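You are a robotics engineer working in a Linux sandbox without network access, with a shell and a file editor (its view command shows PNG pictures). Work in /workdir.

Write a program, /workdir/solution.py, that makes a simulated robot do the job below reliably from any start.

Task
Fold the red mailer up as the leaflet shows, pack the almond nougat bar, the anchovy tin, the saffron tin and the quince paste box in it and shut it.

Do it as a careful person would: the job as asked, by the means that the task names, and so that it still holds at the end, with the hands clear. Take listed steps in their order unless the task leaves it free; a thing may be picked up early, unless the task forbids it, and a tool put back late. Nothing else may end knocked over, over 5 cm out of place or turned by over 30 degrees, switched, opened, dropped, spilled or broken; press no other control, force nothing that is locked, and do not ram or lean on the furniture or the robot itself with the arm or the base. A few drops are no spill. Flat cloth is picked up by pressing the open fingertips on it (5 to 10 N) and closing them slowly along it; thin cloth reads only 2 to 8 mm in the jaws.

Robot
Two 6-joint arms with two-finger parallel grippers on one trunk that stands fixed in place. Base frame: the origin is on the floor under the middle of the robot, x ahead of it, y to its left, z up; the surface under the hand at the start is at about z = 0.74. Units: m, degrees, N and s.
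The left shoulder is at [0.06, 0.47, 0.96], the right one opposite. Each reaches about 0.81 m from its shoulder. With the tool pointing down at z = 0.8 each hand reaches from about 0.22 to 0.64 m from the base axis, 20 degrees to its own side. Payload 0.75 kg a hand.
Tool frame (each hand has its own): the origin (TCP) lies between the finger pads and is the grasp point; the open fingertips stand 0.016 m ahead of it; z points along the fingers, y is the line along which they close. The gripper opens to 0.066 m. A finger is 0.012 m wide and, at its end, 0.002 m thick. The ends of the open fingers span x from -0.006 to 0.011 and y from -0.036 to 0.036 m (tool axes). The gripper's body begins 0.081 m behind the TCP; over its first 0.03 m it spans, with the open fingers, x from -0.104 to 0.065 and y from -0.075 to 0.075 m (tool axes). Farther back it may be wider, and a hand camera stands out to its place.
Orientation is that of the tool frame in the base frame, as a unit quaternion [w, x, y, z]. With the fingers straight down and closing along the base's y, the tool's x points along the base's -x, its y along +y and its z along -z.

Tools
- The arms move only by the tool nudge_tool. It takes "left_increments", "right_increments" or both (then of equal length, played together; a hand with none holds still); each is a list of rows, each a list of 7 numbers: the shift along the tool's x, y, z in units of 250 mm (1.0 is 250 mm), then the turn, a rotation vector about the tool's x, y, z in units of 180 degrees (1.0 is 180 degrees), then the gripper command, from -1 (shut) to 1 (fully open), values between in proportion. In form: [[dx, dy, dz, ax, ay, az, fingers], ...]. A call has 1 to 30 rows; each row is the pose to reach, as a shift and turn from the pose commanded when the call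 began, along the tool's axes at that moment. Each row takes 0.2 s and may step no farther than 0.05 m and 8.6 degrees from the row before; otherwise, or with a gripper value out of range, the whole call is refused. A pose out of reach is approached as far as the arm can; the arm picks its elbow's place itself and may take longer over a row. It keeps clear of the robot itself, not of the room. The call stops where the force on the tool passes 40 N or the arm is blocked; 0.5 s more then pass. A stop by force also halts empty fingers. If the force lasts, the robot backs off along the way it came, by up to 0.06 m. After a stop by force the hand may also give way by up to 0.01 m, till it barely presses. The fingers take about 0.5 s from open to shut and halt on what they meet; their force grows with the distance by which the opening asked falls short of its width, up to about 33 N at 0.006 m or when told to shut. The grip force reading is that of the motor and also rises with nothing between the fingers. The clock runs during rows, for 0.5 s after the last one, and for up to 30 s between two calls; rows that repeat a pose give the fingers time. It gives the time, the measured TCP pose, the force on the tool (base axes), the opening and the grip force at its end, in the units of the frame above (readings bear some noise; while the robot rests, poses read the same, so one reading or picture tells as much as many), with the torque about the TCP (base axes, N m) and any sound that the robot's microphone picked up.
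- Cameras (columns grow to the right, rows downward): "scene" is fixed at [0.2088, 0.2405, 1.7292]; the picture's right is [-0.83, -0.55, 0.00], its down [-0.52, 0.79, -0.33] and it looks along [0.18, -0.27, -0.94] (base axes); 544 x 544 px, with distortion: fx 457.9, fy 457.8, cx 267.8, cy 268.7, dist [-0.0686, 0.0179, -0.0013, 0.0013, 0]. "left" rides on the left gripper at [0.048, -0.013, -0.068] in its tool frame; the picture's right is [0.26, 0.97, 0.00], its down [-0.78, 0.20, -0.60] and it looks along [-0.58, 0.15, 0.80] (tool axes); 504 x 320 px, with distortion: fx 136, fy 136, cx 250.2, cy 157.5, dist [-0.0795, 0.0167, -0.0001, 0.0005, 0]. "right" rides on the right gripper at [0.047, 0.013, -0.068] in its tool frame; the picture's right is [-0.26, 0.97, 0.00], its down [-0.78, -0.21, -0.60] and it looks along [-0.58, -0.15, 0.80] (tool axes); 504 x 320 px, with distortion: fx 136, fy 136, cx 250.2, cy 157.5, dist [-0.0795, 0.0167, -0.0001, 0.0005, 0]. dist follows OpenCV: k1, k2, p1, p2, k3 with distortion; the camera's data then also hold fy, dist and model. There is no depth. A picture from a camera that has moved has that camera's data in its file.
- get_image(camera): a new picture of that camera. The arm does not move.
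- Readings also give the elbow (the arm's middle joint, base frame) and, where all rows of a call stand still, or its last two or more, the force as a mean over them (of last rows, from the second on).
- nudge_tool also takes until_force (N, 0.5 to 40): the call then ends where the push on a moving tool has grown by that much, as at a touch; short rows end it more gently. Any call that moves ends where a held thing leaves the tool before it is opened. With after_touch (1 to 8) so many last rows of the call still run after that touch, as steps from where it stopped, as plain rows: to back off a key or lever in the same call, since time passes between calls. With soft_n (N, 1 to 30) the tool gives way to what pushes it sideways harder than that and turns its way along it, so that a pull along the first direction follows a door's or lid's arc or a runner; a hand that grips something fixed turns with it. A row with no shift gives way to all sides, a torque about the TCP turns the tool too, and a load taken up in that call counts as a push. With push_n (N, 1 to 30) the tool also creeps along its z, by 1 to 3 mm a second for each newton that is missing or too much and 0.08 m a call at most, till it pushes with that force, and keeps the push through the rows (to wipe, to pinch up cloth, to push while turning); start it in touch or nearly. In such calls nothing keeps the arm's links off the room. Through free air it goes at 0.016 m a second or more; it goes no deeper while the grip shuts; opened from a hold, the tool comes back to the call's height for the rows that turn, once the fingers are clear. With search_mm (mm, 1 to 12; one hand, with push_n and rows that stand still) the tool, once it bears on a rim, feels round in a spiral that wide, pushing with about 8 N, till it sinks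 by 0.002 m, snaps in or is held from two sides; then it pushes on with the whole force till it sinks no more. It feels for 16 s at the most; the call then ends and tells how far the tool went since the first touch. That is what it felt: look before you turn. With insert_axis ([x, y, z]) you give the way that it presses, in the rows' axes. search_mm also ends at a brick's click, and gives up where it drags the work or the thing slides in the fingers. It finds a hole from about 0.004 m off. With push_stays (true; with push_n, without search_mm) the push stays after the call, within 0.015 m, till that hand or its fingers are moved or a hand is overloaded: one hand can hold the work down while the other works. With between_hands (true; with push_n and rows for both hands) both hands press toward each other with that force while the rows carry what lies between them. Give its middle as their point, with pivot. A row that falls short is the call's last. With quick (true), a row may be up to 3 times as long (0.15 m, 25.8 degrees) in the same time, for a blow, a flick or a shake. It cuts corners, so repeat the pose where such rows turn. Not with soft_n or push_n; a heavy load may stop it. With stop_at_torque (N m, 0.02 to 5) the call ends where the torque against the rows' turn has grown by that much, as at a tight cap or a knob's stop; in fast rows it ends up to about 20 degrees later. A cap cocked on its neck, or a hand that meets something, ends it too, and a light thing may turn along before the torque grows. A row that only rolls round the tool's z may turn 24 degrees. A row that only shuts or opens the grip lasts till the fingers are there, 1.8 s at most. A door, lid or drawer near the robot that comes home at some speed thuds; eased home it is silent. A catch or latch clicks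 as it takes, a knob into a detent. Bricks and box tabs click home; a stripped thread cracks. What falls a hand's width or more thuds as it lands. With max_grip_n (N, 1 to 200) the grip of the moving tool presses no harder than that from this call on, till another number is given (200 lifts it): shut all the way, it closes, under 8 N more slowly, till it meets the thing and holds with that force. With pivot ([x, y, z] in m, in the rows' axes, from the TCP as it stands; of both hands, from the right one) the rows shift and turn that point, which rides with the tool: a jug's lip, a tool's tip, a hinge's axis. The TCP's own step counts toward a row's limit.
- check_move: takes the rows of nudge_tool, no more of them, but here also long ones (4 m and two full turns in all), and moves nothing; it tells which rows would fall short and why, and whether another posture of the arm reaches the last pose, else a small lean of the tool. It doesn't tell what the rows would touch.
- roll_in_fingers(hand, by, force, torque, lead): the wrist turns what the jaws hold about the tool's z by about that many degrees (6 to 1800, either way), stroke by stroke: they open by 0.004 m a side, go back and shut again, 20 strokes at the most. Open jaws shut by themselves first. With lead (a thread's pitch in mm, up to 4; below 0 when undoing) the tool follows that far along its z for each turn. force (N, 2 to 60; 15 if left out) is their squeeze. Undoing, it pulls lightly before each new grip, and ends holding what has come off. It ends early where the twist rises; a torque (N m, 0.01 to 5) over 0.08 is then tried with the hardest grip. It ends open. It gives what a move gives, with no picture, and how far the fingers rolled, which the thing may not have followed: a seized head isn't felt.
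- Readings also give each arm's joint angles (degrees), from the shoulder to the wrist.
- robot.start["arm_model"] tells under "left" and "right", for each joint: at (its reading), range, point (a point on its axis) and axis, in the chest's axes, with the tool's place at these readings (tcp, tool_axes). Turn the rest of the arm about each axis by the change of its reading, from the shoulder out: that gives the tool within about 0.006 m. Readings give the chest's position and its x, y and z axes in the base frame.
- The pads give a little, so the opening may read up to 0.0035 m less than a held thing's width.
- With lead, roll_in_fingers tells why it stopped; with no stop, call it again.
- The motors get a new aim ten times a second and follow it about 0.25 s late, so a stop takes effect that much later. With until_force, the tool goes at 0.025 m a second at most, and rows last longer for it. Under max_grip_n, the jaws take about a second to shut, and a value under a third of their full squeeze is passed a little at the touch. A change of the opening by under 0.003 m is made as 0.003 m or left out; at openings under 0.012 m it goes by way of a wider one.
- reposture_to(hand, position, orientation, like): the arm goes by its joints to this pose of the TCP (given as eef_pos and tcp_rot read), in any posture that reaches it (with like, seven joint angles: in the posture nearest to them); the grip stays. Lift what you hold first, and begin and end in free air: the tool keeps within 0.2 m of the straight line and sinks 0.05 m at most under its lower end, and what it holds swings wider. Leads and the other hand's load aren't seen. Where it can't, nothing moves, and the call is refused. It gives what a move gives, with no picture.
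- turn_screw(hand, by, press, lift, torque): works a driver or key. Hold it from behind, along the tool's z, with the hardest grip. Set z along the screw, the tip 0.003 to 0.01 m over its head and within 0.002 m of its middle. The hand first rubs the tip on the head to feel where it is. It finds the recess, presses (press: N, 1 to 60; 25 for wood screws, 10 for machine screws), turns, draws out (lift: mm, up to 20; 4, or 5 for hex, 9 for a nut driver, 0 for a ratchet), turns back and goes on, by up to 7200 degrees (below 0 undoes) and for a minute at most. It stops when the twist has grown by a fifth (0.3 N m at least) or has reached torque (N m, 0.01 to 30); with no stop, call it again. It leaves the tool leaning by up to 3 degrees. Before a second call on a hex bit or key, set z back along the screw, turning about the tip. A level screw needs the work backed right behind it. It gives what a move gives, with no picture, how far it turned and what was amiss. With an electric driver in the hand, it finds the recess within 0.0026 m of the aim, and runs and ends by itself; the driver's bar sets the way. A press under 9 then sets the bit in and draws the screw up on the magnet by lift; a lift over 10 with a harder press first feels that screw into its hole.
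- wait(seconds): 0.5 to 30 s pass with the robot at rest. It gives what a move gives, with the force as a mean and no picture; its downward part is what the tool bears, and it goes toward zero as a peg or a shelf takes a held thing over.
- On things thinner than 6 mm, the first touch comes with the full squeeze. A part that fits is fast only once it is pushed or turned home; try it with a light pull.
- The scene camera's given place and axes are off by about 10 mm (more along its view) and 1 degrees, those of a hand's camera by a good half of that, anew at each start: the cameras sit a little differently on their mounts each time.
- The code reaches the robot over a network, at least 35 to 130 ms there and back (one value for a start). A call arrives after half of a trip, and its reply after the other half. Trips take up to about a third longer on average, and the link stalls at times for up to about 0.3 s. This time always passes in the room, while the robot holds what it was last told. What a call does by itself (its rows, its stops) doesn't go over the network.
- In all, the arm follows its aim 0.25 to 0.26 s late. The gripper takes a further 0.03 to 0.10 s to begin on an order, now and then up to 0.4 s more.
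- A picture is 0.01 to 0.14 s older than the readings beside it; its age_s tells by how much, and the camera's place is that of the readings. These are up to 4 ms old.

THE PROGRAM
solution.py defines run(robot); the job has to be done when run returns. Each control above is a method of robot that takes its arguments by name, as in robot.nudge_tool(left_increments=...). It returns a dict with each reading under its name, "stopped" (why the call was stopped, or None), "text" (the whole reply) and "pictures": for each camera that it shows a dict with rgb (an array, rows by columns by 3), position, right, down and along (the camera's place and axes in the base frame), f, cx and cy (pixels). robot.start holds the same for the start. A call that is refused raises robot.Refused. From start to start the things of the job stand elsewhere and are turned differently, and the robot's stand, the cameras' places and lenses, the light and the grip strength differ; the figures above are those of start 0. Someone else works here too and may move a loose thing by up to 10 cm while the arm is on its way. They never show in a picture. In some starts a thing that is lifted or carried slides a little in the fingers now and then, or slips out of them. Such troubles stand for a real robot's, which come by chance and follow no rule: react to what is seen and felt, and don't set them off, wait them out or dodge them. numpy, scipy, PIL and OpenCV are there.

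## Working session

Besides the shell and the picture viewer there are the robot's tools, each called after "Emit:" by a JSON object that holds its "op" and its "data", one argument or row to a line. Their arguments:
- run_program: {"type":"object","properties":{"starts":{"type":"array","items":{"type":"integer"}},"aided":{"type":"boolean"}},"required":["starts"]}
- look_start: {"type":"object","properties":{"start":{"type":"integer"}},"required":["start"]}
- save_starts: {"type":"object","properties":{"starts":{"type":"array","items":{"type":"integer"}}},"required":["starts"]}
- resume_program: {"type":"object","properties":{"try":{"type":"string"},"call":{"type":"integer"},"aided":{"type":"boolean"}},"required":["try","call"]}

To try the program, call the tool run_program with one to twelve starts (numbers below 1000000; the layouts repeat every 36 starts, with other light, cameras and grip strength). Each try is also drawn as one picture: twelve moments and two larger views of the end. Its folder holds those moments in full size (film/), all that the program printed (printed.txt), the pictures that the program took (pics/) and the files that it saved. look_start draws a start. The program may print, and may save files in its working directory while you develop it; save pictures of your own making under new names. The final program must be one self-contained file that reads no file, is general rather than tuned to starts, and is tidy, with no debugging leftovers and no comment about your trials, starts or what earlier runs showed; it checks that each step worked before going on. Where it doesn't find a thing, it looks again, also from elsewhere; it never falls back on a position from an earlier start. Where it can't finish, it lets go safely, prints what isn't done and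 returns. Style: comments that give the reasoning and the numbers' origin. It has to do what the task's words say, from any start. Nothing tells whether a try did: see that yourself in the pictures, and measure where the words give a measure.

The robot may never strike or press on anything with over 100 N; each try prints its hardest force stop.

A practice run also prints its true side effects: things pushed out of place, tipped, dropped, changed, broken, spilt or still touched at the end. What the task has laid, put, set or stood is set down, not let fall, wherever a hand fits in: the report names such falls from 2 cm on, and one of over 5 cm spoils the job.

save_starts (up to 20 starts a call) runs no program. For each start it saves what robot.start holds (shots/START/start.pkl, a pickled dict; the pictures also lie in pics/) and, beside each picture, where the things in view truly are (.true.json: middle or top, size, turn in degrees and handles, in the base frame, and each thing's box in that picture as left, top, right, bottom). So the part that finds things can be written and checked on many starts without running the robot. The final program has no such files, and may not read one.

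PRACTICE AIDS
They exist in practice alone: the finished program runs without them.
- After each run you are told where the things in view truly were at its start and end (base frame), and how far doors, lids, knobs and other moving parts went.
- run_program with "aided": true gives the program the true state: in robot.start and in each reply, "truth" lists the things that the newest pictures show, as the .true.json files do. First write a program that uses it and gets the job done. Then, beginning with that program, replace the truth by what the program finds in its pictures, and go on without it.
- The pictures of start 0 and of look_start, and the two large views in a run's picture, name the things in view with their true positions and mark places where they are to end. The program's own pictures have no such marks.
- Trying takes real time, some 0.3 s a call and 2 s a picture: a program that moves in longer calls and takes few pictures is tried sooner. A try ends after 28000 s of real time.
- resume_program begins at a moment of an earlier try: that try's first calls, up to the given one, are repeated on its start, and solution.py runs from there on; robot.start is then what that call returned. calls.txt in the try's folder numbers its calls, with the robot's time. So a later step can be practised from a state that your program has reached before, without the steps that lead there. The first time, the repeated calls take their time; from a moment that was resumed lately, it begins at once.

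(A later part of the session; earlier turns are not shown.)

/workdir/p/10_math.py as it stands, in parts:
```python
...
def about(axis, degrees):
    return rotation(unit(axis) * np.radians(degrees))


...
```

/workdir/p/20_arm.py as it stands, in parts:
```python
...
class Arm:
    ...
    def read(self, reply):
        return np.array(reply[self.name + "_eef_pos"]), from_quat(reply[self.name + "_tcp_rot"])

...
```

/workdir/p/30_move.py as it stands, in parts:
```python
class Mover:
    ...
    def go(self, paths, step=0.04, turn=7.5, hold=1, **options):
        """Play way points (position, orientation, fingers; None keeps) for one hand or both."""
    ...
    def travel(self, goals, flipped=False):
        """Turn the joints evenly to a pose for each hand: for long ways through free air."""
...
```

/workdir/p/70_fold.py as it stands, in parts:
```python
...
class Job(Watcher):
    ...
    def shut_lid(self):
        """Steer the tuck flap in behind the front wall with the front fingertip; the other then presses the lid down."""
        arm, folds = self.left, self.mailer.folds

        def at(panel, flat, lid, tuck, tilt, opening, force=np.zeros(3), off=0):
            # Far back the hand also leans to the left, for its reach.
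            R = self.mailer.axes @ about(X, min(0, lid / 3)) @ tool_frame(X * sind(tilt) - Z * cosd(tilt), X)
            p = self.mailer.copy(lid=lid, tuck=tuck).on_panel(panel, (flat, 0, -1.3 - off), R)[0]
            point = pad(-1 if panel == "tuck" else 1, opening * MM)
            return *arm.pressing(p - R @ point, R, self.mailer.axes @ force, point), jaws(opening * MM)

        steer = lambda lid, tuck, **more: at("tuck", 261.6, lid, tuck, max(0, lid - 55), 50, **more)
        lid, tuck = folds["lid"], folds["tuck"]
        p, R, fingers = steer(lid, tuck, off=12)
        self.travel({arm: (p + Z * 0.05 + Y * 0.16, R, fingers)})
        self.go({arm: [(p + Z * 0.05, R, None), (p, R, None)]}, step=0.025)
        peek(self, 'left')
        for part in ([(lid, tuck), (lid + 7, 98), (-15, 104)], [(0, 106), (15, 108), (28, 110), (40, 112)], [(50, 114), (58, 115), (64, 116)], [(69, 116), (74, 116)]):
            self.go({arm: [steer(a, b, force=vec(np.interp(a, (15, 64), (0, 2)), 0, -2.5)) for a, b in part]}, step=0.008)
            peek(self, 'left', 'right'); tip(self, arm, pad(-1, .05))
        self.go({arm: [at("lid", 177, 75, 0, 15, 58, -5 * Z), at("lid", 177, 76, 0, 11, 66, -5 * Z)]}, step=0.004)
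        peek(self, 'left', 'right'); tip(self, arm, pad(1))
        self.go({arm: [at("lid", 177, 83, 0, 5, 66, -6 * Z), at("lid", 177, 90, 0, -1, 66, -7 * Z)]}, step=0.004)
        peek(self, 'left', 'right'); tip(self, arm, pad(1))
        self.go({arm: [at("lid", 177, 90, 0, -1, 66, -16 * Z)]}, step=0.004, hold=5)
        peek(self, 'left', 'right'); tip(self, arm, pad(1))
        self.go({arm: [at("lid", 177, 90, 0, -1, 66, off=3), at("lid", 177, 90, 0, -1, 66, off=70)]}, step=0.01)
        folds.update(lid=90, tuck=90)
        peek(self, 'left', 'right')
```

```bash
cd /workdir && cat p/80_pack.py exp/k2.py mk.py src/dev.py src/dev3.py dry.py pv.py
```

```text
# ---------------------------------------------------------------- packing
# The fingers thicken so fast that they only fit in over the middle of the box, so the items are
# stacked there: three layers of 17 mm under a lid 55 mm above the floor.

# name: length, width and height (mm), and its place in the stack (y in mailer axes, layer)
ITEMS = {"anchovy tin": ((100, 46, 17), (0, 0)),
         "quince paste box": ((64, 46, 17), (34, 1)),
         "saffron tin": ((52, 36, 16), (-31, 1)),
         "almond nougat bar": ((135, 46, 17), (0, 2))}


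class Packer(Job):

    def within_reach(self, arm, p, R):
        q = arm.posture(p, R)
        return q is not None and q[1] < arm.limits[1, 1] - 0.045

    def plan_grasp(self, foot, yaw, spot):
        """A grip across the item's width that is within reach both where it lies and at its spot in the box.

        Returns the item's axes (y along it), and the tool's place and orientation in them."""
        arm = self.right
        for tilt, lean in sorted(((tilt, lean) for tilt in range(0, 41, 4) for lean in (0, -4, 4, -8, 8)),
                                 key=lambda pair: pair[0] + 4 * abs(pair[1])):
            # The gripper's narrow side is the lower one.
            R = about(Y, lean) @ tool_frame(Y * sind(tilt) - Z * cosd(tilt), -X)
            p = Z * MM * (4 + 5 * sind(tilt) + 23 * abs(sind(lean))) - R @ TIP
            if self.within_reach(arm, spot + self.mailer.axes @ p, self.mailer.axes @ R):
                ways = [axes for axes in (about(Z, yaw - 90), about(Z, yaw + 90))
                        if self.within_reach(arm, foot + axes @ p, axes @ R)]
                if ways:
                    return min(ways, key=lambda axes: abs(arm.posture(foot + axes @ p, axes @ R)[5] + 0.5)), p, R
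        return None

    def pack(self, name):
        arm, ((_, width, _), (y, layer)) = self.right, ITEMS[name]
        spot = lambda: self.mailer.point(-1, y, CARD / MM + 17 * layer)
        foot, yaw = self.find_item(name)
        axes, p, R = self.plan_grasp(foot, yaw, spot())
        print(name, 'tool z', R[:, 2].round(2))
        wide = jaws((width + 16) * MM)
        self.travel({arm: (foot + axes @ p + Z * 0.09, axes @ R, wide)})
        self.go({arm: [(foot + axes @ p + Z * 0.025, None, None)]}, hold=0)
        self.go({arm: [(foot + axes @ p, None, None)]}, step=0.007)
        self.go({arm: [(None, None, -1)]}, hold=5, max_grip_n=12)
        print('  grip', self.reply['right_grip_width'], self.reply['right_gripper_force'])
        self.carrying = True
        self.go({arm: [(foot + axes @ p + Z * 0.03, None, None), (foot + axes @ p + Z * 0.085, None, None)]}, step=0.02, hold=0)
        above = lambda height: (spot() + self.mailer.axes @ p + Z * height, self.mailer.axes @ R, None)
        high = 0.085 - 0.017 * layer
        # The way in leads over the front of the right wall, clear of the lid and its wing.
        gate = lambda y: (self.mailer.point(-35, y, 90) + self.mailer.axes @ p, self.mailer.axes @ R, None)
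        self.travel({arm: gate(-200)})
        self.go({arm: [gate(-70), above(high)]}, step=0.025)
        self.look([arm], moved=0.003); truth(self)
        self.go({arm: [above(high), above(0.012)]}, step=0.015, hold=0)
        self.go({arm: [above(-0.0015)]}, step=0.004)
        self.carrying = False
        self.go({arm: [(None, None, jaws((width + 6) * MM))]}, hold=3, max_grip_n=200)
        self.go({arm: [above(0.02), above(high)]}, step=0.012)
        peek(self, 'right'); print('  ', {k:v for k,v in self.robot.T[name].items() if k in('centre','yaw','tilt')})
        self.go({arm: [gate(-70), gate(-200)]}, hold=0)
def _find(b,name):
    t=b.robot.T[name]; off=vec(*getattr(b,'off',(0,0)),0)
    return vec(*t['centre'][:2],.744)+off,t['yaw']
Packer.find_item=_find
def main(b):
    L,Rr=b.left,b.right; b.__class__=Packer
    if not RESUME:
        b.settle_in(); b.mailer.place[:]=(.345,.054,-7); b.locked|={'left','right'}
        b.mailer.folds.update({'front':90,'back':90,**{s+' '+k:v for s in SIDES for k,v in(('outer',90),('rim',80),('inner',100),('back ear',90),('front ear',90),('wing',90))}})
    b.off=(.003,-.001)
    b.open_lid(); truth(b)
    b.let_up(); b.park(L)
    for n in ITEMS: b.pack(n)
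    b.go({Rr:[(b.mailer.point(-10,-190,90),b.mailer.axes@tool_frame(vec(0,1,-.7),X),1)]} if 0 else {Rr:[(None,None,1)]})
    b.survey({'lid':5,'tuck':5}); truth(b)
    b.shut_lid(); b.park(L,Rr); b.reply=b.robot.wait(seconds=5); peek(b,'scene')
#!/usr/bin/env python3
"""mk.py exp/x.py [RUN CALL]: dev solution = p/*.py + dev hooks + experiment;  mk.py final: p/*.py only"""
import sys,glob,pickle
src=''.join(open(f).read() for f in sorted(glob.glob('/workdir/p/*.py')))
if sys.argv[1]!='final':
    src+='\n'+open('/workdir/src/dev.py').read()+'\nRESUME=%r\n'%(sys.argv[2:],)+open('/workdir/src/dev3.py').read()+open(sys.argv[1]).read()
open('/workdir/solution.py','w').write(src)
import pickle, time, os, sys, traceback
np.set_printoptions(precision=4, suppress=True, linewidth=160)
class Spy:
    """logs every call; keeps the newest truth"""
    def __init__(s,robot):
        s.r=robot; s.start=robot.start; s.Refused=robot.Refused; s.log=[]; s.T={}; s.n=0; s.owner=None; s.seen={}
        s.note(robot.start,'start',{})
    def note(s,r,kind,kw):
        for t in r.get('truth') or []: s.T[t['name']]=t; s.seen[t['name']]=s.n
        s.log.append(dict(n=s.n,kind=kind,kw={k:v for k,v in kw.items() if 'incr' not in k},r={k:v for k,v in r.items() if k!='pictures'},T=dict(s.T),pics=r.get('pictures') or {},
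            state=None))
    def snap(s):
        if s.owner is not None:
            try: s.log[-1]['state']=pickle.dumps(s.owner.dev_state())
            except Exception as e: print('snap',e)
    def __getattr__(s,k):
        f=getattr(s.r,k)
        def g(**kw):
            (k=='get_image') and s.snap(); r=f(**kw); s.n+=1; s.note(r,k,kw)
            if r.get('stopped'): print('STOP',s.n,r['stopped'][:60])
            elif 'out of reach' in r.get('text',''): print('REACH',s.n,[(a,b) for a,b in r.items() if 'reach' in a])
            odd={a:b for a,b in r.items() if not a.startswith(('left','right','chest')) and a not in('stopped','text','time','truth','pictures') and a not in s.start}
            if odd and k!='get_image': print('NOTE',s.n,str(odd)[:200])
            return r
        return g
def dev_state(b):
    st={k:v for k,v in b.__dict__.items() if k not in('robot','reply','left','right','mailer','views')}
    st['holding']=b.holding.name if getattr(b,'holding',None) else None
    st['dev_reply']={k:v for k,v in b.reply.items() if k not in('pictures','truth')}
    return dict(st=st,left=b.left.__dict__,right=b.right.__dict__,mailer=b.mailer.__dict__ if b.mailer else None)
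def dev_load(b,d):
    b.__dict__.update(d['st']); b.left.__dict__.update(d['left']); b.right.__dict__.update(d['right'])
    b.holding=getattr(b,b.holding) if getattr(b,'holding',None) else None
    if d['mailer']: b.mailer=Mailer(0,0,0); b.mailer.__dict__.update(d['mailer'])
TN={'front':'front wall','back':'back wall','lid':'lid','tuck':'tuck flap'}
for sd in('left','right'):
    for k,v in(('front ear','front ear'),('back ear','back ear'),('wing','lid wing'),('outer','outer wall'),('rim','wall top'),('inner','inner wall')): TN[f'{sd} {k}']=f'{sd} {v}'
short=lambda n:''.join(w[0] for w in n.split()).upper() if ' ' in n else n
def truth(b,tag='',since=None):
    spy=b.robot; m=spy.T.get('red mailer'); since=spy.n-3 if since is None else since; out=[]
    for k,n in TN.items():
        t=spy.T.get('red mailer '+n); e=b.mailer.folds[k]
        if t and spy.seen['red mailer '+n]>=since and (abs(t['now'])>1.5 or abs(e)>1.5): out.append(f"{short(k)} {t['now']:.0f}/{e:.0f}")
    if m: print(f"#{spy.n} {tag}: box {m['centre']} yaw {m['yaw']+90:.0f} tilt {m['tilt']} est {b.mailer.place.round(3)}",', '.join(out))
def tip(b,arm,pt,tag=''):
    m=b.mailer; p,R=b.where(arm); p2,R2=arm.pose(arm.aim); o=m.point(0,0,0)
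    print(f'#{b.robot.n} {tag} at',(m.axes.T@(p+R@pt-o)/MM).round(1),'aim',(m.axes.T@(p2+R2@pt-o)/MM).round(1),'F',np.round(b.reply[arm.name+'_wrist_force']))
def peek(b,*cams):
    n=b.robot.n
    for c in cams: b.robot.get_image(camera=c)
    truth(b,'peek',n+1)
def _snapping(f):
    def g(b,*a,**k):
        b.robot.snap(); return f(b,*a,**k)
    return g
Mover.go=_snapping(Mover.go); Mover.travel=_snapping(Mover.travel)
def run(robot):
    spy=Spy(robot); t0=time.time(); b=Job.__new__(Job) if RESUME else Job(spy); spy.owner=b; Job.dev_state=dev_state
    if RESUME:
        b.robot,b.reply,b.left,b.right=spy,spy.start,Arm.__new__(Arm),Arm.__new__(Arm)
        L=pickle.load(open(f'/workdir/runs/{RESUME[0]}/log.pkl','rb')); e=[x for x in L if x['n']==int(RESUME[1])][0]
        b.heard,b.carrying='',False; dev_load(b,pickle.loads(e['state'])); spy.n=e['n']; spy.T={**e['T'],**spy.T}; spy.seen={k:0 for k in spy.T}; spy.log[0]['n']=spy.n
        if 'left_eef_pos' not in b.reply: b.reply=getattr(b,'dev_reply',None) or [x['r'] for x in L if x['n']<=spy.n and 'left_eef_pos' in x['r']][-1]
    try: main(b)
    except SystemExit: pass
    except Exception: print("FAIL",[(f.name,f.lineno) for f in traceback.extract_tb(sys.exc_info()[2]) if f.name!="g"][1:],repr(sys.exc_info()[1])[:200])
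    finally:
        spy.snap(); pickle.dump(spy.log,open('log.pkl','wb')); print('real',round(time.time()-t0))
HULL=np.array([(x,y,z) for x in(-25,25) for y in(-78,78) for z in(-69,-94)]+[(65,y,z) for y in(-35,35) for z in(-65,-100)]+[(-104,y,z) for y in(-30,30) for z in(-85,-115)]+[(x,y,-39) for x in(-26,30) for y in(-29,29)])*MM
def clear(p,R): return ((HULL@R.T+p)[:,2].min()-TABLE)/MM
def grip_on(m,name,tipflat,Rflat,pt=TIP):
    Rs,ts=m.frames()[:2]; i=NAMES.index(name); R=Rs[i]@Rflat
    return Rs[i]@(vec(*tipflat)*MM)+ts[i]-R@pt,R
def ang(b,n): return b.robot.T['red mailer '+TN[n]]['now']
def tray_y(b):
    t=b.robot.T['black treats tray']; a=t['yaw']
    return t['centre'][1]+abs(sind(a))*t['size'][0]/2+abs(cosd(a))*t['size'][1]/2
def wall_of(b,n='left lid wing'):
    T=b.robot.T; m=T['red mailer']; a=about(Z,-(m['yaw']+90))@np.array(T['red mailer '+n]['axis']); return round(np.degrees(np.arctan2(np.hypot(a[1],a[2]),a[0])),1)
#!/usr/bin/env python3
"""dry.py [-g] START...: run solution.py on a kinematic stand-in (catches reach errors and typos); -g prints clearances"""
import sys,pickle,json,os,numpy as np
sys.path.insert(0,'/workdir'); import solution as S
G='-g' in sys.argv; args=[a for a in sys.argv[1:] if a!='-g']
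if G:
    exec(open('/workdir/src/col.py').read(),S.__dict__)
class Fake:
    class Refused(Exception): pass
    def __init__(s,n):
        s.start=pickle.load(open(f'/workdir/shots/{n}/start.pkl','rb')); T={}
        for c in('scene','left','right'):
            for t in json.load(open(f'/workdir/shots/{n}/pics/000_{c}.true.json'))['things']: T[t['name']]=t
        s.start['truth']=list(T.values()); s.r=dict(s.start); s.r['stopped']=None; s.r['text']=''; s.A={h:S.Arm(s.start,h) for h in('left','right')}; s.t=0; s.worst={}
    def put(s,h,p,R,q=None,f=1):
        a=s.A[h]; q=a.solve(p,R,a.aim if q is None else q); a.aim=q; a.commanded=(p,R)
        s.r=dict(s.r); s.r[h+'_eef_pos']=list(p); s.r[h+'_tcp_rot']=S.to_quat(R); s.r[h+'_joint angles']=list(np.insert(np.degrees(q),2,0)); s.r['time']=s.t
        if G and p[2]<1.0:
            for w in S.gaps(s.b.mailer,p,R,f,hand=1 if h=='left' else -1,limit=5).split():
                k,v=w.split(':'); s.worst[k]=min(s.worst.get(k,99),int(v))
            if p[2]<.86 and S.minx(p,R,f)<.22: s.worst['minx']=min(s.worst.get('minx',9),S.minx(p,R,f))
            if abs(q[4])<.2: s.worst['J5']=min(s.worst.get('J5',99),round(abs(np.degrees(q[4]))))
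    def tell(s,h):
        fr=sys._getframe(); names=[]
        while fr: 
            if fr.f_code.co_filename.endswith('solution.py') and fr.f_code.co_name not in('g','go','play','run','main','travel','take_over'): names.append(f'{fr.f_code.co_name}:{fr.f_lineno}')
            fr=fr.f_back
        w={k:v for k,v in s.worst.items() if not(k[0]=='f' and 'table' in k)}
        if G: print(' ',names[::-1][:2],h,np.degrees(s.A[h.strip('*')].aim).round().astype(int).tolist(),' '.join(f'{k}:{v}' for k,v in w.items()))
        s.worst={}
    def nudge_tool(s,**k):
        for h in s.A:
            rows=k.get(h+'_increments')
            if rows:
                p,R=s.A[h].commanded; assert len(rows)<=30
                for r in rows: r=np.array(r); s.put(h,p+R@r[:3]*.25,R@S.rotation(r[3:6]*np.pi),f=r[6])
                n=len(rows); s.r[h+'_grip_width']=max(.002,.033*(r[6]+1)); s.tell(h)
        s.t+=.2*n+.6; return s.r
    def reposture_to(s,hand,position,orientation,like=None):
        s.t+=2; s.put(hand,np.array(position),S.from_quat(orientation),np.radians(like)[S.JOINTS]); s.tell('*'+hand); return s.r
    def get_image(s,camera): return dict(pictures={camera:s.start['pictures'][camera]})
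    def wait(s,seconds): s.t+=seconds; return s.r
os.chdir('/tmp'); S.tip=S.peek=S.truth=S.wall_of=lambda *a,**k:None; S.RESUME=[]
for n in args:
    f=Fake(int(n)); m=[t for t in f.start["truth"] if t["name"]=="red mailer"][0]
    S.Job.settle_in=lambda b:(setattr(f,'b',b),setattr(b,"mailer",S.Mailer(*m["centre"][:2],m["yaw"]+90)),b.park(b.left,b.right)); S.Job.look=lambda *a,**k:None; S.run(f); print('start',n,'sim time',round(f.t))
#!/usr/bin/env python3
import sys; sys.path.insert(0,'/workdir/src')
from an import *
run=sorted(os.listdir('/workdir/runs'))[-1] if sys.argv[1]=='.' else sys.argv[1]
L=LOG(run); want=[int(a) for a in sys.argv[2:]]; ims=[]
for e in L[1:]:
    for c,p in e['pics'].items():
        if want and e['n'] not in want: continue
        im=p['rgb'].copy()
        if c=='scene':
            m=e['T'].get('red mailer'); u=proj(p,np.array(m['centre'])+A(0.03,0,.03)) if m else A(272,272)
            x=int(np.clip(u[0]-126,0,544-252)); y=int(np.clip(u[1]-80,0,544-160)); im=cv2.resize(im[y:y+160,x:x+252],None,fx=2,fy=2,interpolation=cv2.INTER_CUBIC)
        cv2.putText(im,f"{e['n']} {c}",(4,16),0,0.55,(255,255,0),2); ims.append(im)
sv('a',grid(ims,3 if len(ims)!=4 else 2))
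```

```bash
cd /workdir; ls runs | tail -30; cat src/a2.py; cat src/col.py
```

```text
016_start0
017_start0
018_start0
019_start0
020_start0
021_start0
022_start0
023_start0
023_start13
023_start5
024_start5
025_start5
026_start0
026_start13
027_start0
027_start13
028_start0
029_start0
030_start0
031_start0
032_start0
033_start0
034_start0
035_start0
036_start0
037_start0
038_start0
039_start0
040_start0
041_start0
import glob,pickle,os,sys,time,json
exec(''.join(open(f).read() for f in sorted(glob.glob('/workdir/p/*.py'))))
np.set_printoptions(precision=2, suppress=True, linewidth=170)
def LOG(run):
    if run=='.': run=sorted(os.listdir('/workdir/runs'))[-1]
    return pickle.load(open(f'/workdir/runs/{run}/log.pkl','rb'))
def sv(n,im): cv2.imwrite(f'/workdir/v/{n}.png',np.ascontiguousarray(im[:,:,::-1]))
def grid(ims,n):
    h=max(i.shape[0] for i in ims); w=max(i.shape[1] for i in ims)
    ims=[np.pad(i,((0,h-i.shape[0]),(0,w-i.shape[1]),(0,0))) for i in ims]
    while len(ims)%n: ims.append(ims[0]*0)
    return np.vstack([np.hstack(ims[i:i+n]) for i in range(0,len(ims),n)])
def overlay(v,m,k=1.5,txt=''):
    im=cv2.resize(v.rgb,None,fx=k,fy=k,interpolation=cv2.INTER_CUBIC)
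    o,f,off,P,g=v.match(m,2)
    for u,ok in zip(v.project(P),f&(abs(off)<1.5)): cv2.circle(im,tuple(((u+.5)*k-.5).round().astype(int)),1,(0,255,0) if ok else (0,0,255),-1)
    cv2.putText(im,txt,(4,16),0,.55,(255,255,0),2); return im
exec(open('/workdir/src/dev3.py').read().split('def _snapping')[0]); exec('HULL='+open('/workdir/src/dev3.py').read().split('HULL=')[1])
def state(L,n):
    e=[x for x in L if x['n']<=n and x['state']][-1]; b=Job.__new__(Job); b.left,b.right=Arm.__new__(Arm),Arm.__new__(Arm); dev_load(b,pickle.loads(e['state']))
    b.reply=[x['r'] for x in L if x['n']<=n and 'left_eef_pos' in x['r']][-1]; return b
def views(L,*ns):
    out=[]
    for n in ns:
        e=[x for x in L if x['n']==n][0]; b=state(L,n); c=list(e['pics'])[0]
        class Rb:
            def get_image(s,camera): return dict(pictures=e['pics'])
        b.robot=Rb(); out.append(b.view(getattr(b,c,None) if c!='scene' else None))
    return out
def tfolds(L,n):
    T=[x for x in L if x['n']==n][0]['T']; m=T['red mailer']
    return Mailer(*m['centre'][:2],m['yaw']+90).copy(**{k:T['red mailer '+v]['now'] for k,v in TN.items() if 'red mailer '+v in T})
def fs(m): return f'{m.place.round(3).tolist()} '+', '.join(f'{short(k)} {v:.0f}' for k,v in m.folds.items() if abs(v)>1.5)
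exec(open('/workdir/src/col.py').read())
def TT(n):
    T={}
    for c in('scene','left','right'):
        for t in json.load(open(f'/workdir/shots/{n}/pics/000_{c}.true.json'))['things']: T[t['name']]=t
    return T
INAMES=['almond nougat bar','anchovy tin','quince paste box','saffron tin']
def rect(c,yaw,a,b): 
    R=about(Z,yaw)[:2,:2]; return np.array([vec(*c[:2])+R@(vec(i*a,j*b)/2) for i,j in((1,1),(-1,1),(-1,-1),(1,-1))])
# offline clearance of the gripper against the mailer's panels (mm)
def _box(x,y,z,d=6):
    g=np.stack(np.meshgrid(*[np.linspace(a,b,max(2,int(abs(b-a)/d)+1)) for a,b in(x,y,z)],indexing='ij'),-1)
    m=np.ones(g.shape[:3],bool); m[1:-1,1:-1,1:-1]=False; return g[m]
def parts(f,hand=1):
    g=33*(1+f)/2; P={}
    for s in(1,-1):
        pts=[]
        for z in np.arange(16,-70,-3.):
            k=min(1,(16-z)/55); pts.append(_box((-2.5-23.5*k,7.5+22.5*k),(s*g,s*(g+2+26*k)),(z,z),4))
        P['f+' if s>0 else 'f-']=np.vstack(pts)
    P['rail']=_box((-25,25),(-76,76),(-75,-100)); P['cube']=_box((25,65),(-13*hand-12,-13*hand+12),(-66,-95))
    P['wrist']=_box((-30,30),(-40,40),(-94,-210)); P['d405']=np.vstack([_box((-104,-55),(-25,25),(-81,-135)),_box((-60,0),(-15,15),(-110,-150))])
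    return P
_D=[ndimage.distance_transform_edt(np.pad(PANEL_MAP[::4,::4]!=i+1,100,constant_values=True)) for i in range(len(NAMES))]
def gaps(m,p,R,f,skip=(),hand=1,limit=12):
    out={}; Rs,ts=m.frames()[:2]
    for k,pts in parts(f,hand).items():
        W=pts*MM@R.T+p; z=(W[:,2].min()-TABLE)/MM
        if z<limit: out[k,'table']=z
        for i,n in enumerate(NAMES):
            if (k[0]=='f' and n in skip): continue
            Lc=(W-ts[i])@Rs[i]/MM; c=np.round(Lc[:,:2]-GRID_ORIGIN+100).astype(int).clip(0,np.array(_D[i].shape)-1); d2=_D[i][c[:,0],c[:,1]]
            d=np.hypot(d2,Lc[:,2]).min()-1.3; ins=Lc[d2==0,2]
            if len(ins) and ins.min()<0<ins.max(): d=-min(-ins.min(),ins.max())-1.3
            if d<limit and not(abs(Rs[i][2,2])>.999 and ts[i][2]<TABLE+.003): out[k,short(n)]=d
    return ' '.join(f'{a}/{b}:{v:.0f}' for (a,b),v in out.items())
ARM={h:Arm(pickle.load(open('/workdir/shots/0/start.pkl','rb')),h) for h in('left','right')}
def qs(h,p,R,fl=False):
    q=ARM[h].posture(p,R,fl); return None if q is None else np.degrees(q).round().astype(int).tolist()
def minx(p,R,f=1): W=np.vstack(list(parts(f).values()))*MM@R.T+p; W=W[W[:,2]<.87]; return round(W[:,0].min(),3)
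```

```bash
cd /workdir && ls v | head -80; ls runs/041_start0 runs/041_start0/film; cat runs/041_start0/printed.txt | tail -30
```

```text
a.png
b.png
cal5.pkl
leaf.png
m0.png
m1.png
m2.png
runs/041_start0:
calls.txt
film
film.png
log.pkl
pics
printed.txt
solution.py

runs/041_start0/film:
00_589s.png
01_589s.png
02_589s.png
03_622s.png
04_624s.png
05_659s.png
06_659s.png
07_668s.png
08_704s.png
09_706s.png
10_706s.png
11_712s.png
#277 peek: box [0.406, 0.106, 0.743] yaw 179 tilt 1 est [   0.41     0.104 -181.313] back 91/90, LW -4/0, LO 90/88, LR 80/79, LI 99/97, RW 156/0, RO 90/87, RR 80/82, RI 100/98
#279 peek: box [0.406, 0.106, 0.741] yaw 179 tilt 0 est [   0.41     0.104 -181.313] front 90/90, LO 90/88, LR 80/79, LI 99/97, RW 101/0, RO 90/87, RR 80/82, RI 100/98
#284 : box [0.406, 0.106, 0.741] yaw 179 tilt 0 est [   0.41     0.104 -181.065] front 90/90, back 90/90, lid -0/2, LBE 90/89, LO 90/90, LR 80/79, LI 99/97, RW 88/87, RO 90/86, RR 80/82
#301 : box [0.338, 0.058, 0.741] yaw -5 tilt 0 est [ 0.345  0.056 -5.623] front 90/90, back 90/90, lid -0/2, LO 90/89, LR 80/79, LI 99/97, RW 88/90, RR 80/82, RI 100/99
STOP 309 stopped in row 8 (left hand): the held thing left the tool; 
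NOTE 309 {'stopped in row 8 (left hand)': 'the held thing left the tool; the commanded pose is now the measured one'}
#312 peek: box [0.339, 0.06, 0.747] yaw -5 tilt 3 est [ 0.345  0.056 -5.623] front 90/90, back 90/90, lid 0/2, LW 156/0, LO 90/89, LR 80/79, RW 88/90, RO 90/89, RR 80/82, RI 100/99
#314 peek: box [0.341, 0.057, 0.741] yaw -6 tilt 0 est [ 0.345  0.056 -5.623] front 90/90, back 90/90, lid 0/2, LW 99/0, LO 90/89, LR 80/79, RW 88/90, RO 90/89, RR 80/82, RI 99/99
#319 : box [0.341, 0.056, 0.741] yaw -6 tilt 0 est [ 0.345  0.054 -6.785] front 90/90, back 90/91, LW 91/92, LO 90/88, LR 80/79, RFE 90/90, RW 88/90, RO 90/89, RR 80/82, RI 99/99
FAIL [('main', 1229), ('open_lid', 1060), ('go', 237)] Failed("the left hand can't reach [0.424 0.045 1.002]")
real 754
```

View /workdir/v/leaf.png

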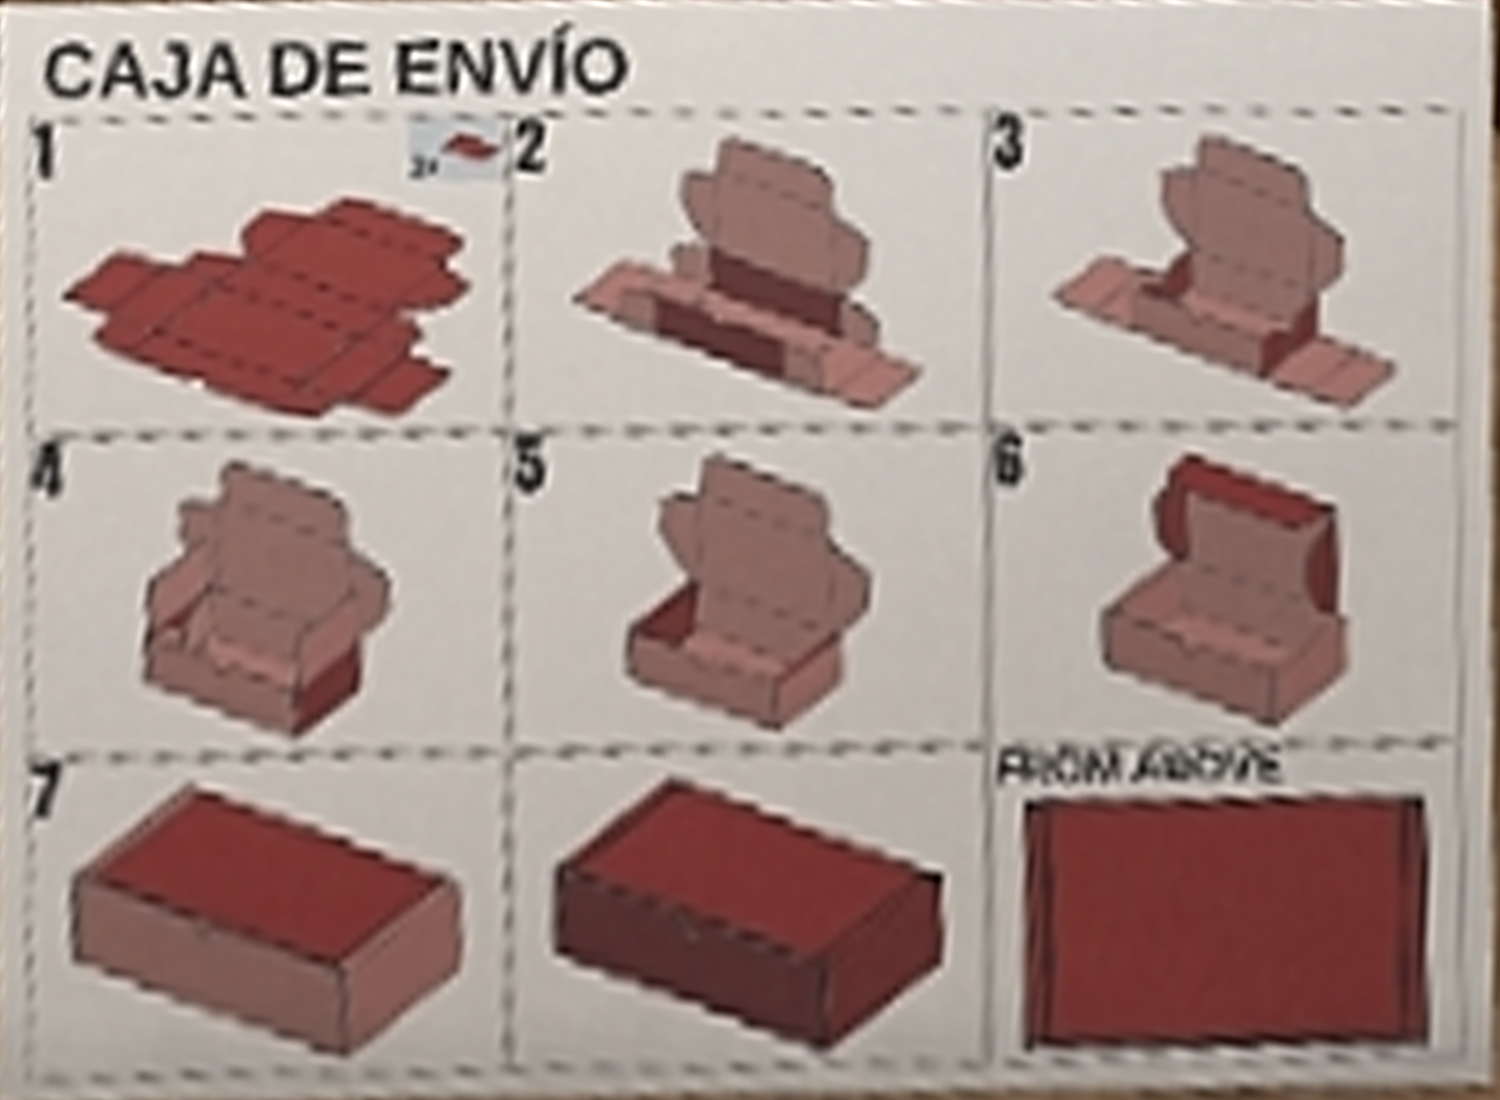

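View /workdir/runs/041_start0/film.png

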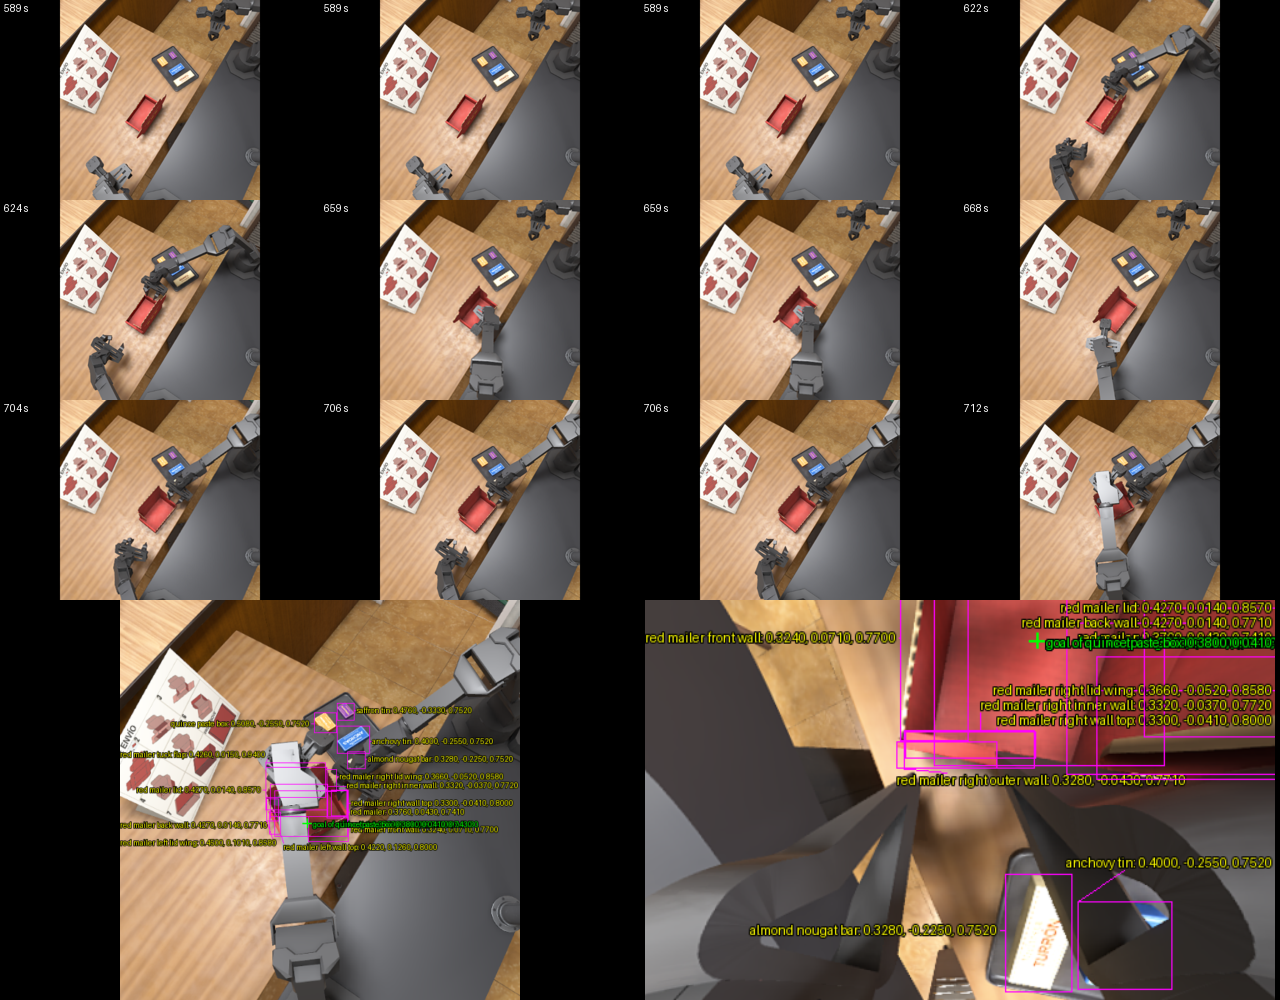

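```bash
cd /workdir && python3 - <<'E'
import re
s=open('p/70_fold.py').read()
s=s.replace("""        self.travel({arm: (p + Z * 0.05 + Y * 0.16, R, fingers)})
        self.go({arm: [(p + Z * 0.05, R, None), (p, R, None)]}, step=0.025)""","""        self.travel({arm: (p + Z * 0.02 + Y * 0.16, R, fingers)})
        self.go({arm: [(p + Z * 0.012 + Y * 0.05, R, None), (p, R, None)]}, step=0.025)""")
open('p/70_fold.py','w').write(s)
E
python3 mk.py exp/k2.py && python3 dry.py -g 0 2>&1 | tail -70
```

```text
  ['open_lid:1063'] left [55, 43, 83, -67, 37, 8] rail/tuck:-41 wrist/tuck:-55 d405/tuck:-34 rail/lid:-40 cube/tuck:3 cube/lid:-3 wrist/lid:-36 d405/lid:-33 d405/RW:-4
  ['open_lid:1066'] left [44, 9, 104, -32, 41, -33] rail/lid:-32 rail/tuck:-40 cube/lid:3 cube/tuck:0 wrist/lid:-9 wrist/tuck:-50 d405/lid:2 d405/tuck:-31 f-/tuck:-16
  ['open_lid:1068', 'survey:794'] left [43, 1, 121, 0, 56, -20] 
  ['park:633'] left [12, -21, 122, 0, 78, 0] 
anchovy tin tool z [ 0.    0.07 -1.  ]
  ['pack:1142'] right [31, 18, 106, 3, 51, -38] 
  ['pack:1143'] right [31, 26, 110, 4, 41, -39] 
  ['pack:1144'] right [31, 29, 110, 4, 37, -39] 
  ['pack:1145'] right [31, 29, 110, 4, 37, -39] 
  grip 0.002 0.1
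  ['pack:1148'] right [31, 17, 107, 3, 51, -38] 
  ['pack:1153'] right [55, 16, 109, 2, 50, -29] 
  ['pack:1154'] right [61, 57, 36, 1, 82, -22] 
  ['pack:1156'] right [61, 62, 41, 2, 72, -23] 
  ['pack:1157'] right [61, 63, 42, 2, 71, -23] 
  ['pack:1159'] right [61, 63, 42, 2, 71, -23] f-/back:4 f-/lid:4
  ['pack:1160'] right [61, 55, 36, 1, 82, -22] 
   {'centre': [0.4, -0.255, 0.752], 'yaw': 67.0, 'tilt': 0}
  ['pack:1162'] right [55, 16, 109, 3, 50, -30] 
quince paste box tool z [ 0.    0.21 -0.98]
  ['pack:1142'] right [29, 30, 85, -12, 56, 58] 
  ['pack:1143'] right [29, 37, 89, -13, 47, 61] 
  ['pack:1144'] right [29, 40, 89, -14, 44, 62] 
  ['pack:1145'] right [29, 40, 89, -14, 44, 62] 
  grip 0.002 0.1
  ['pack:1148'] right [29, 29, 86, -11, 55, 58] 
  ['pack:1153'] right [53, 13, 115, 9, 41, -37] 
  ['pack:1154'] right [62, 59, 33, 4, 76, -22] 
  ['pack:1156'] right [62, 62, 38, 5, 68, -23] 
  ['pack:1157'] right [62, 63, 39, 5, 66, -24] 
  ['pack:1159'] right [62, 63, 39, 5, 66, -24] 
  ['pack:1160'] right [62, 57, 33, 4, 76, -22] 
   {'centre': [0.508, -0.255, 0.752], 'yaw': 157.0, 'tilt': 0}
  ['pack:1162'] right [52, 13, 115, 9, 41, -37] 
saffron tin tool z [ 0.  0. -1.]
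  ['pack:1142'] right [18, 25, 94, 0, 60, 41] 
  ['pack:1143'] right [18, 32, 97, 0, 50, 41] 
  ['pack:1144'] right [18, 35, 97, 0, 47, 41] 
  ['pack:1145'] right [18, 35, 97, 0, 47, 41] 
  grip 0.002 0.1
  ['pack:1148'] right [18, 24, 94, 0, 59, 41] 
  ['pack:1153'] right [56, 18, 106, 0, 55, -28] 
  ['pack:1154'] right [60, 52, 46, 0, 81, -23] 
  ['pack:1156'] right [60, 56, 50, 0, 73, -23] 
  ['pack:1157'] right [60, 57, 51, 0, 72, -23] 
  ['pack:1159'] right [60, 57, 51, 0, 72, -23] 
  ['pack:1160'] right [60, 50, 46, 0, 81, -23] 
   {'centre': [0.476, -0.333, 0.752], 'yaw': 157.0, 'tilt': 0}
  ['pack:1162'] right [56, 18, 106, 0, 55, -28] 
almond nougat bar tool z [ 0.  0. -1.]
  ['pack:1142'] right [42, 12, 114, 0, 52, -25] 
  ['pack:1143'] right [42, 22, 116, 0, 41, -25] 
  ['pack:1144'] right [42, 26, 117, 0, 37, -25] 
  ['pack:1145'] right [42, 26, 117, 0, 37, -25] 
  grip 0.002 0.1
  ['pack:1148'] right [42, 13, 113, 0, 52, -25] 
  ['pack:1153'] right [56, 19, 105, 0, 55, -28] 
  ['pack:1154'] right [61, 67, 17, 0, 95, -22] 
  ['pack:1156'] right [61, 66, 26, 0, 87, -22] 
  ['pack:1157'] right [61, 67, 28, 0, 85, -22] 
  ['pack:1159'] right [61, 67, 28, 0, 85, -22] 
  ['pack:1160'] right [61, 67, 17, 0, 95, -22] 
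   {'centre': [0.328, -0.225, 0.752], 'yaw': 67.0, 'tilt': 0}
  ['pack:1162'] right [56, 18, 106, 0, 55, -28] 
  [] right [56, 18, 106, 0, 55, -28] 
  ['survey:794'] left [43, 2, 120, 0, 56, -21] 
  ['shut_lid:1084'] left [26, 31, 67, 15, 76, -74] 
FAIL [('main', 1260), ('shut_lid', 1085), ('go', 237)] Failed("the left hand can't reach [0.506 0.036 0.926]")
real 8
start 0 sim time 136
```

```bash
cd /workdir && python3 - <<'E'
import re
s=open('p/70_fold.py').read()
s=s.replace("about(X, min(0, lid / 3))","about(X, np.interp(lid, (-50, 20), (-28, 0)))").replace("(flat, 0, -1.3 - off)","(flat, 22, -1.3 - off)")
open('p/70_fold.py','w').write(s)
E
python3 mk.py exp/k2.py && python3 dry.py -g 0 2>&1 | grep -v "pack:" | tail -40
```

```text
  ['park:633'] left [12, -21, 122, 0, 78, 0] 
  ['park:633'] right [12, -21, 122, 0, 78, 0] 
  ['open_lid:1057'] left [30, 14, 88, 0, 77, -68] 
  ['open_lid:1058'] left [40, 22, 75, 0, 81, -57] 
  ['open_lid:1061'] left [50, 38, 52, 0, 89, -47] f+/tuck:0 f-/tuck:-2
width 0.002
  ['open_lid:1063'] left [55, 43, 83, -67, 37, 8] rail/tuck:-41 wrist/tuck:-55 d405/tuck:-34 rail/lid:-40 cube/tuck:3 cube/lid:-3 wrist/lid:-36 d405/lid:-33 d405/RW:-4
  ['open_lid:1066'] left [44, 9, 104, -32, 41, -33] rail/lid:-32 rail/tuck:-40 cube/lid:3 cube/tuck:0 wrist/lid:-9 wrist/tuck:-50 d405/lid:2 d405/tuck:-31 f-/tuck:-16
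  ['open_lid:1068', 'survey:794'] left [43, 1, 121, 0, 56, -20] 
  ['park:633'] left [12, -21, 122, 0, 78, 0] 
anchovy tin tool z [ 0.    0.07 -1.  ]
  grip 0.002 0.1
   {'centre': [0.4, -0.255, 0.752], 'yaw': 67.0, 'tilt': 0}
quince paste box tool z [ 0.    0.21 -0.98]
  grip 0.002 0.1
   {'centre': [0.508, -0.255, 0.752], 'yaw': 157.0, 'tilt': 0}
saffron tin tool z [ 0.  0. -1.]
  grip 0.002 0.1
   {'centre': [0.476, -0.333, 0.752], 'yaw': 157.0, 'tilt': 0}
almond nougat bar tool z [ 0.  0. -1.]
  grip 0.002 0.1
   {'centre': [0.328, -0.225, 0.752], 'yaw': 67.0, 'tilt': 0}
  [] right [56, 18, 106, 0, 55, -28] 
  ['survey:794'] left [43, 2, 120, 0, 56, -21] 
  ['shut_lid:1084'] left [19, 28, 75, 28, 72, -86] 
  ['shut_lid:1085'] left [35, 46, 45, 24, 75, -66] 
  ['shut_lid:1088'] left [44, 33, 64, 12, 73, -56] f-/tuck:-1
  ['shut_lid:1088'] left [54, 30, 80, 0, 68, -42] 
  ['shut_lid:1088'] left [59, 28, 92, -9, 53, -33] 
  ['shut_lid:1088'] left [63, 27, 100, -23, 44, -18] 
  ['shut_lid:1090'] left [61, 29, 95, -12, 49, -29] f-/front:4
  ['shut_lid:1092'] left [57, 34, 88, 1, 59, -41] f-/front:5
  ['shut_lid:1094'] left [57, 35, 90, 1, 59, -41] 
  ['shut_lid:1096'] left [57, 26, 83, 1, 69, -40] 
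  ['park:633'] left [12, -21, 122, 0, 78, 0] 
  ['park:633'] right [12, -21, 122, 0, 78, 0] 
real 10
start 0 sim time 167
```

```bash
cd /workdir && python3 mk.py exp/k2.py 041_start0 319
```

```text
(no output)
```

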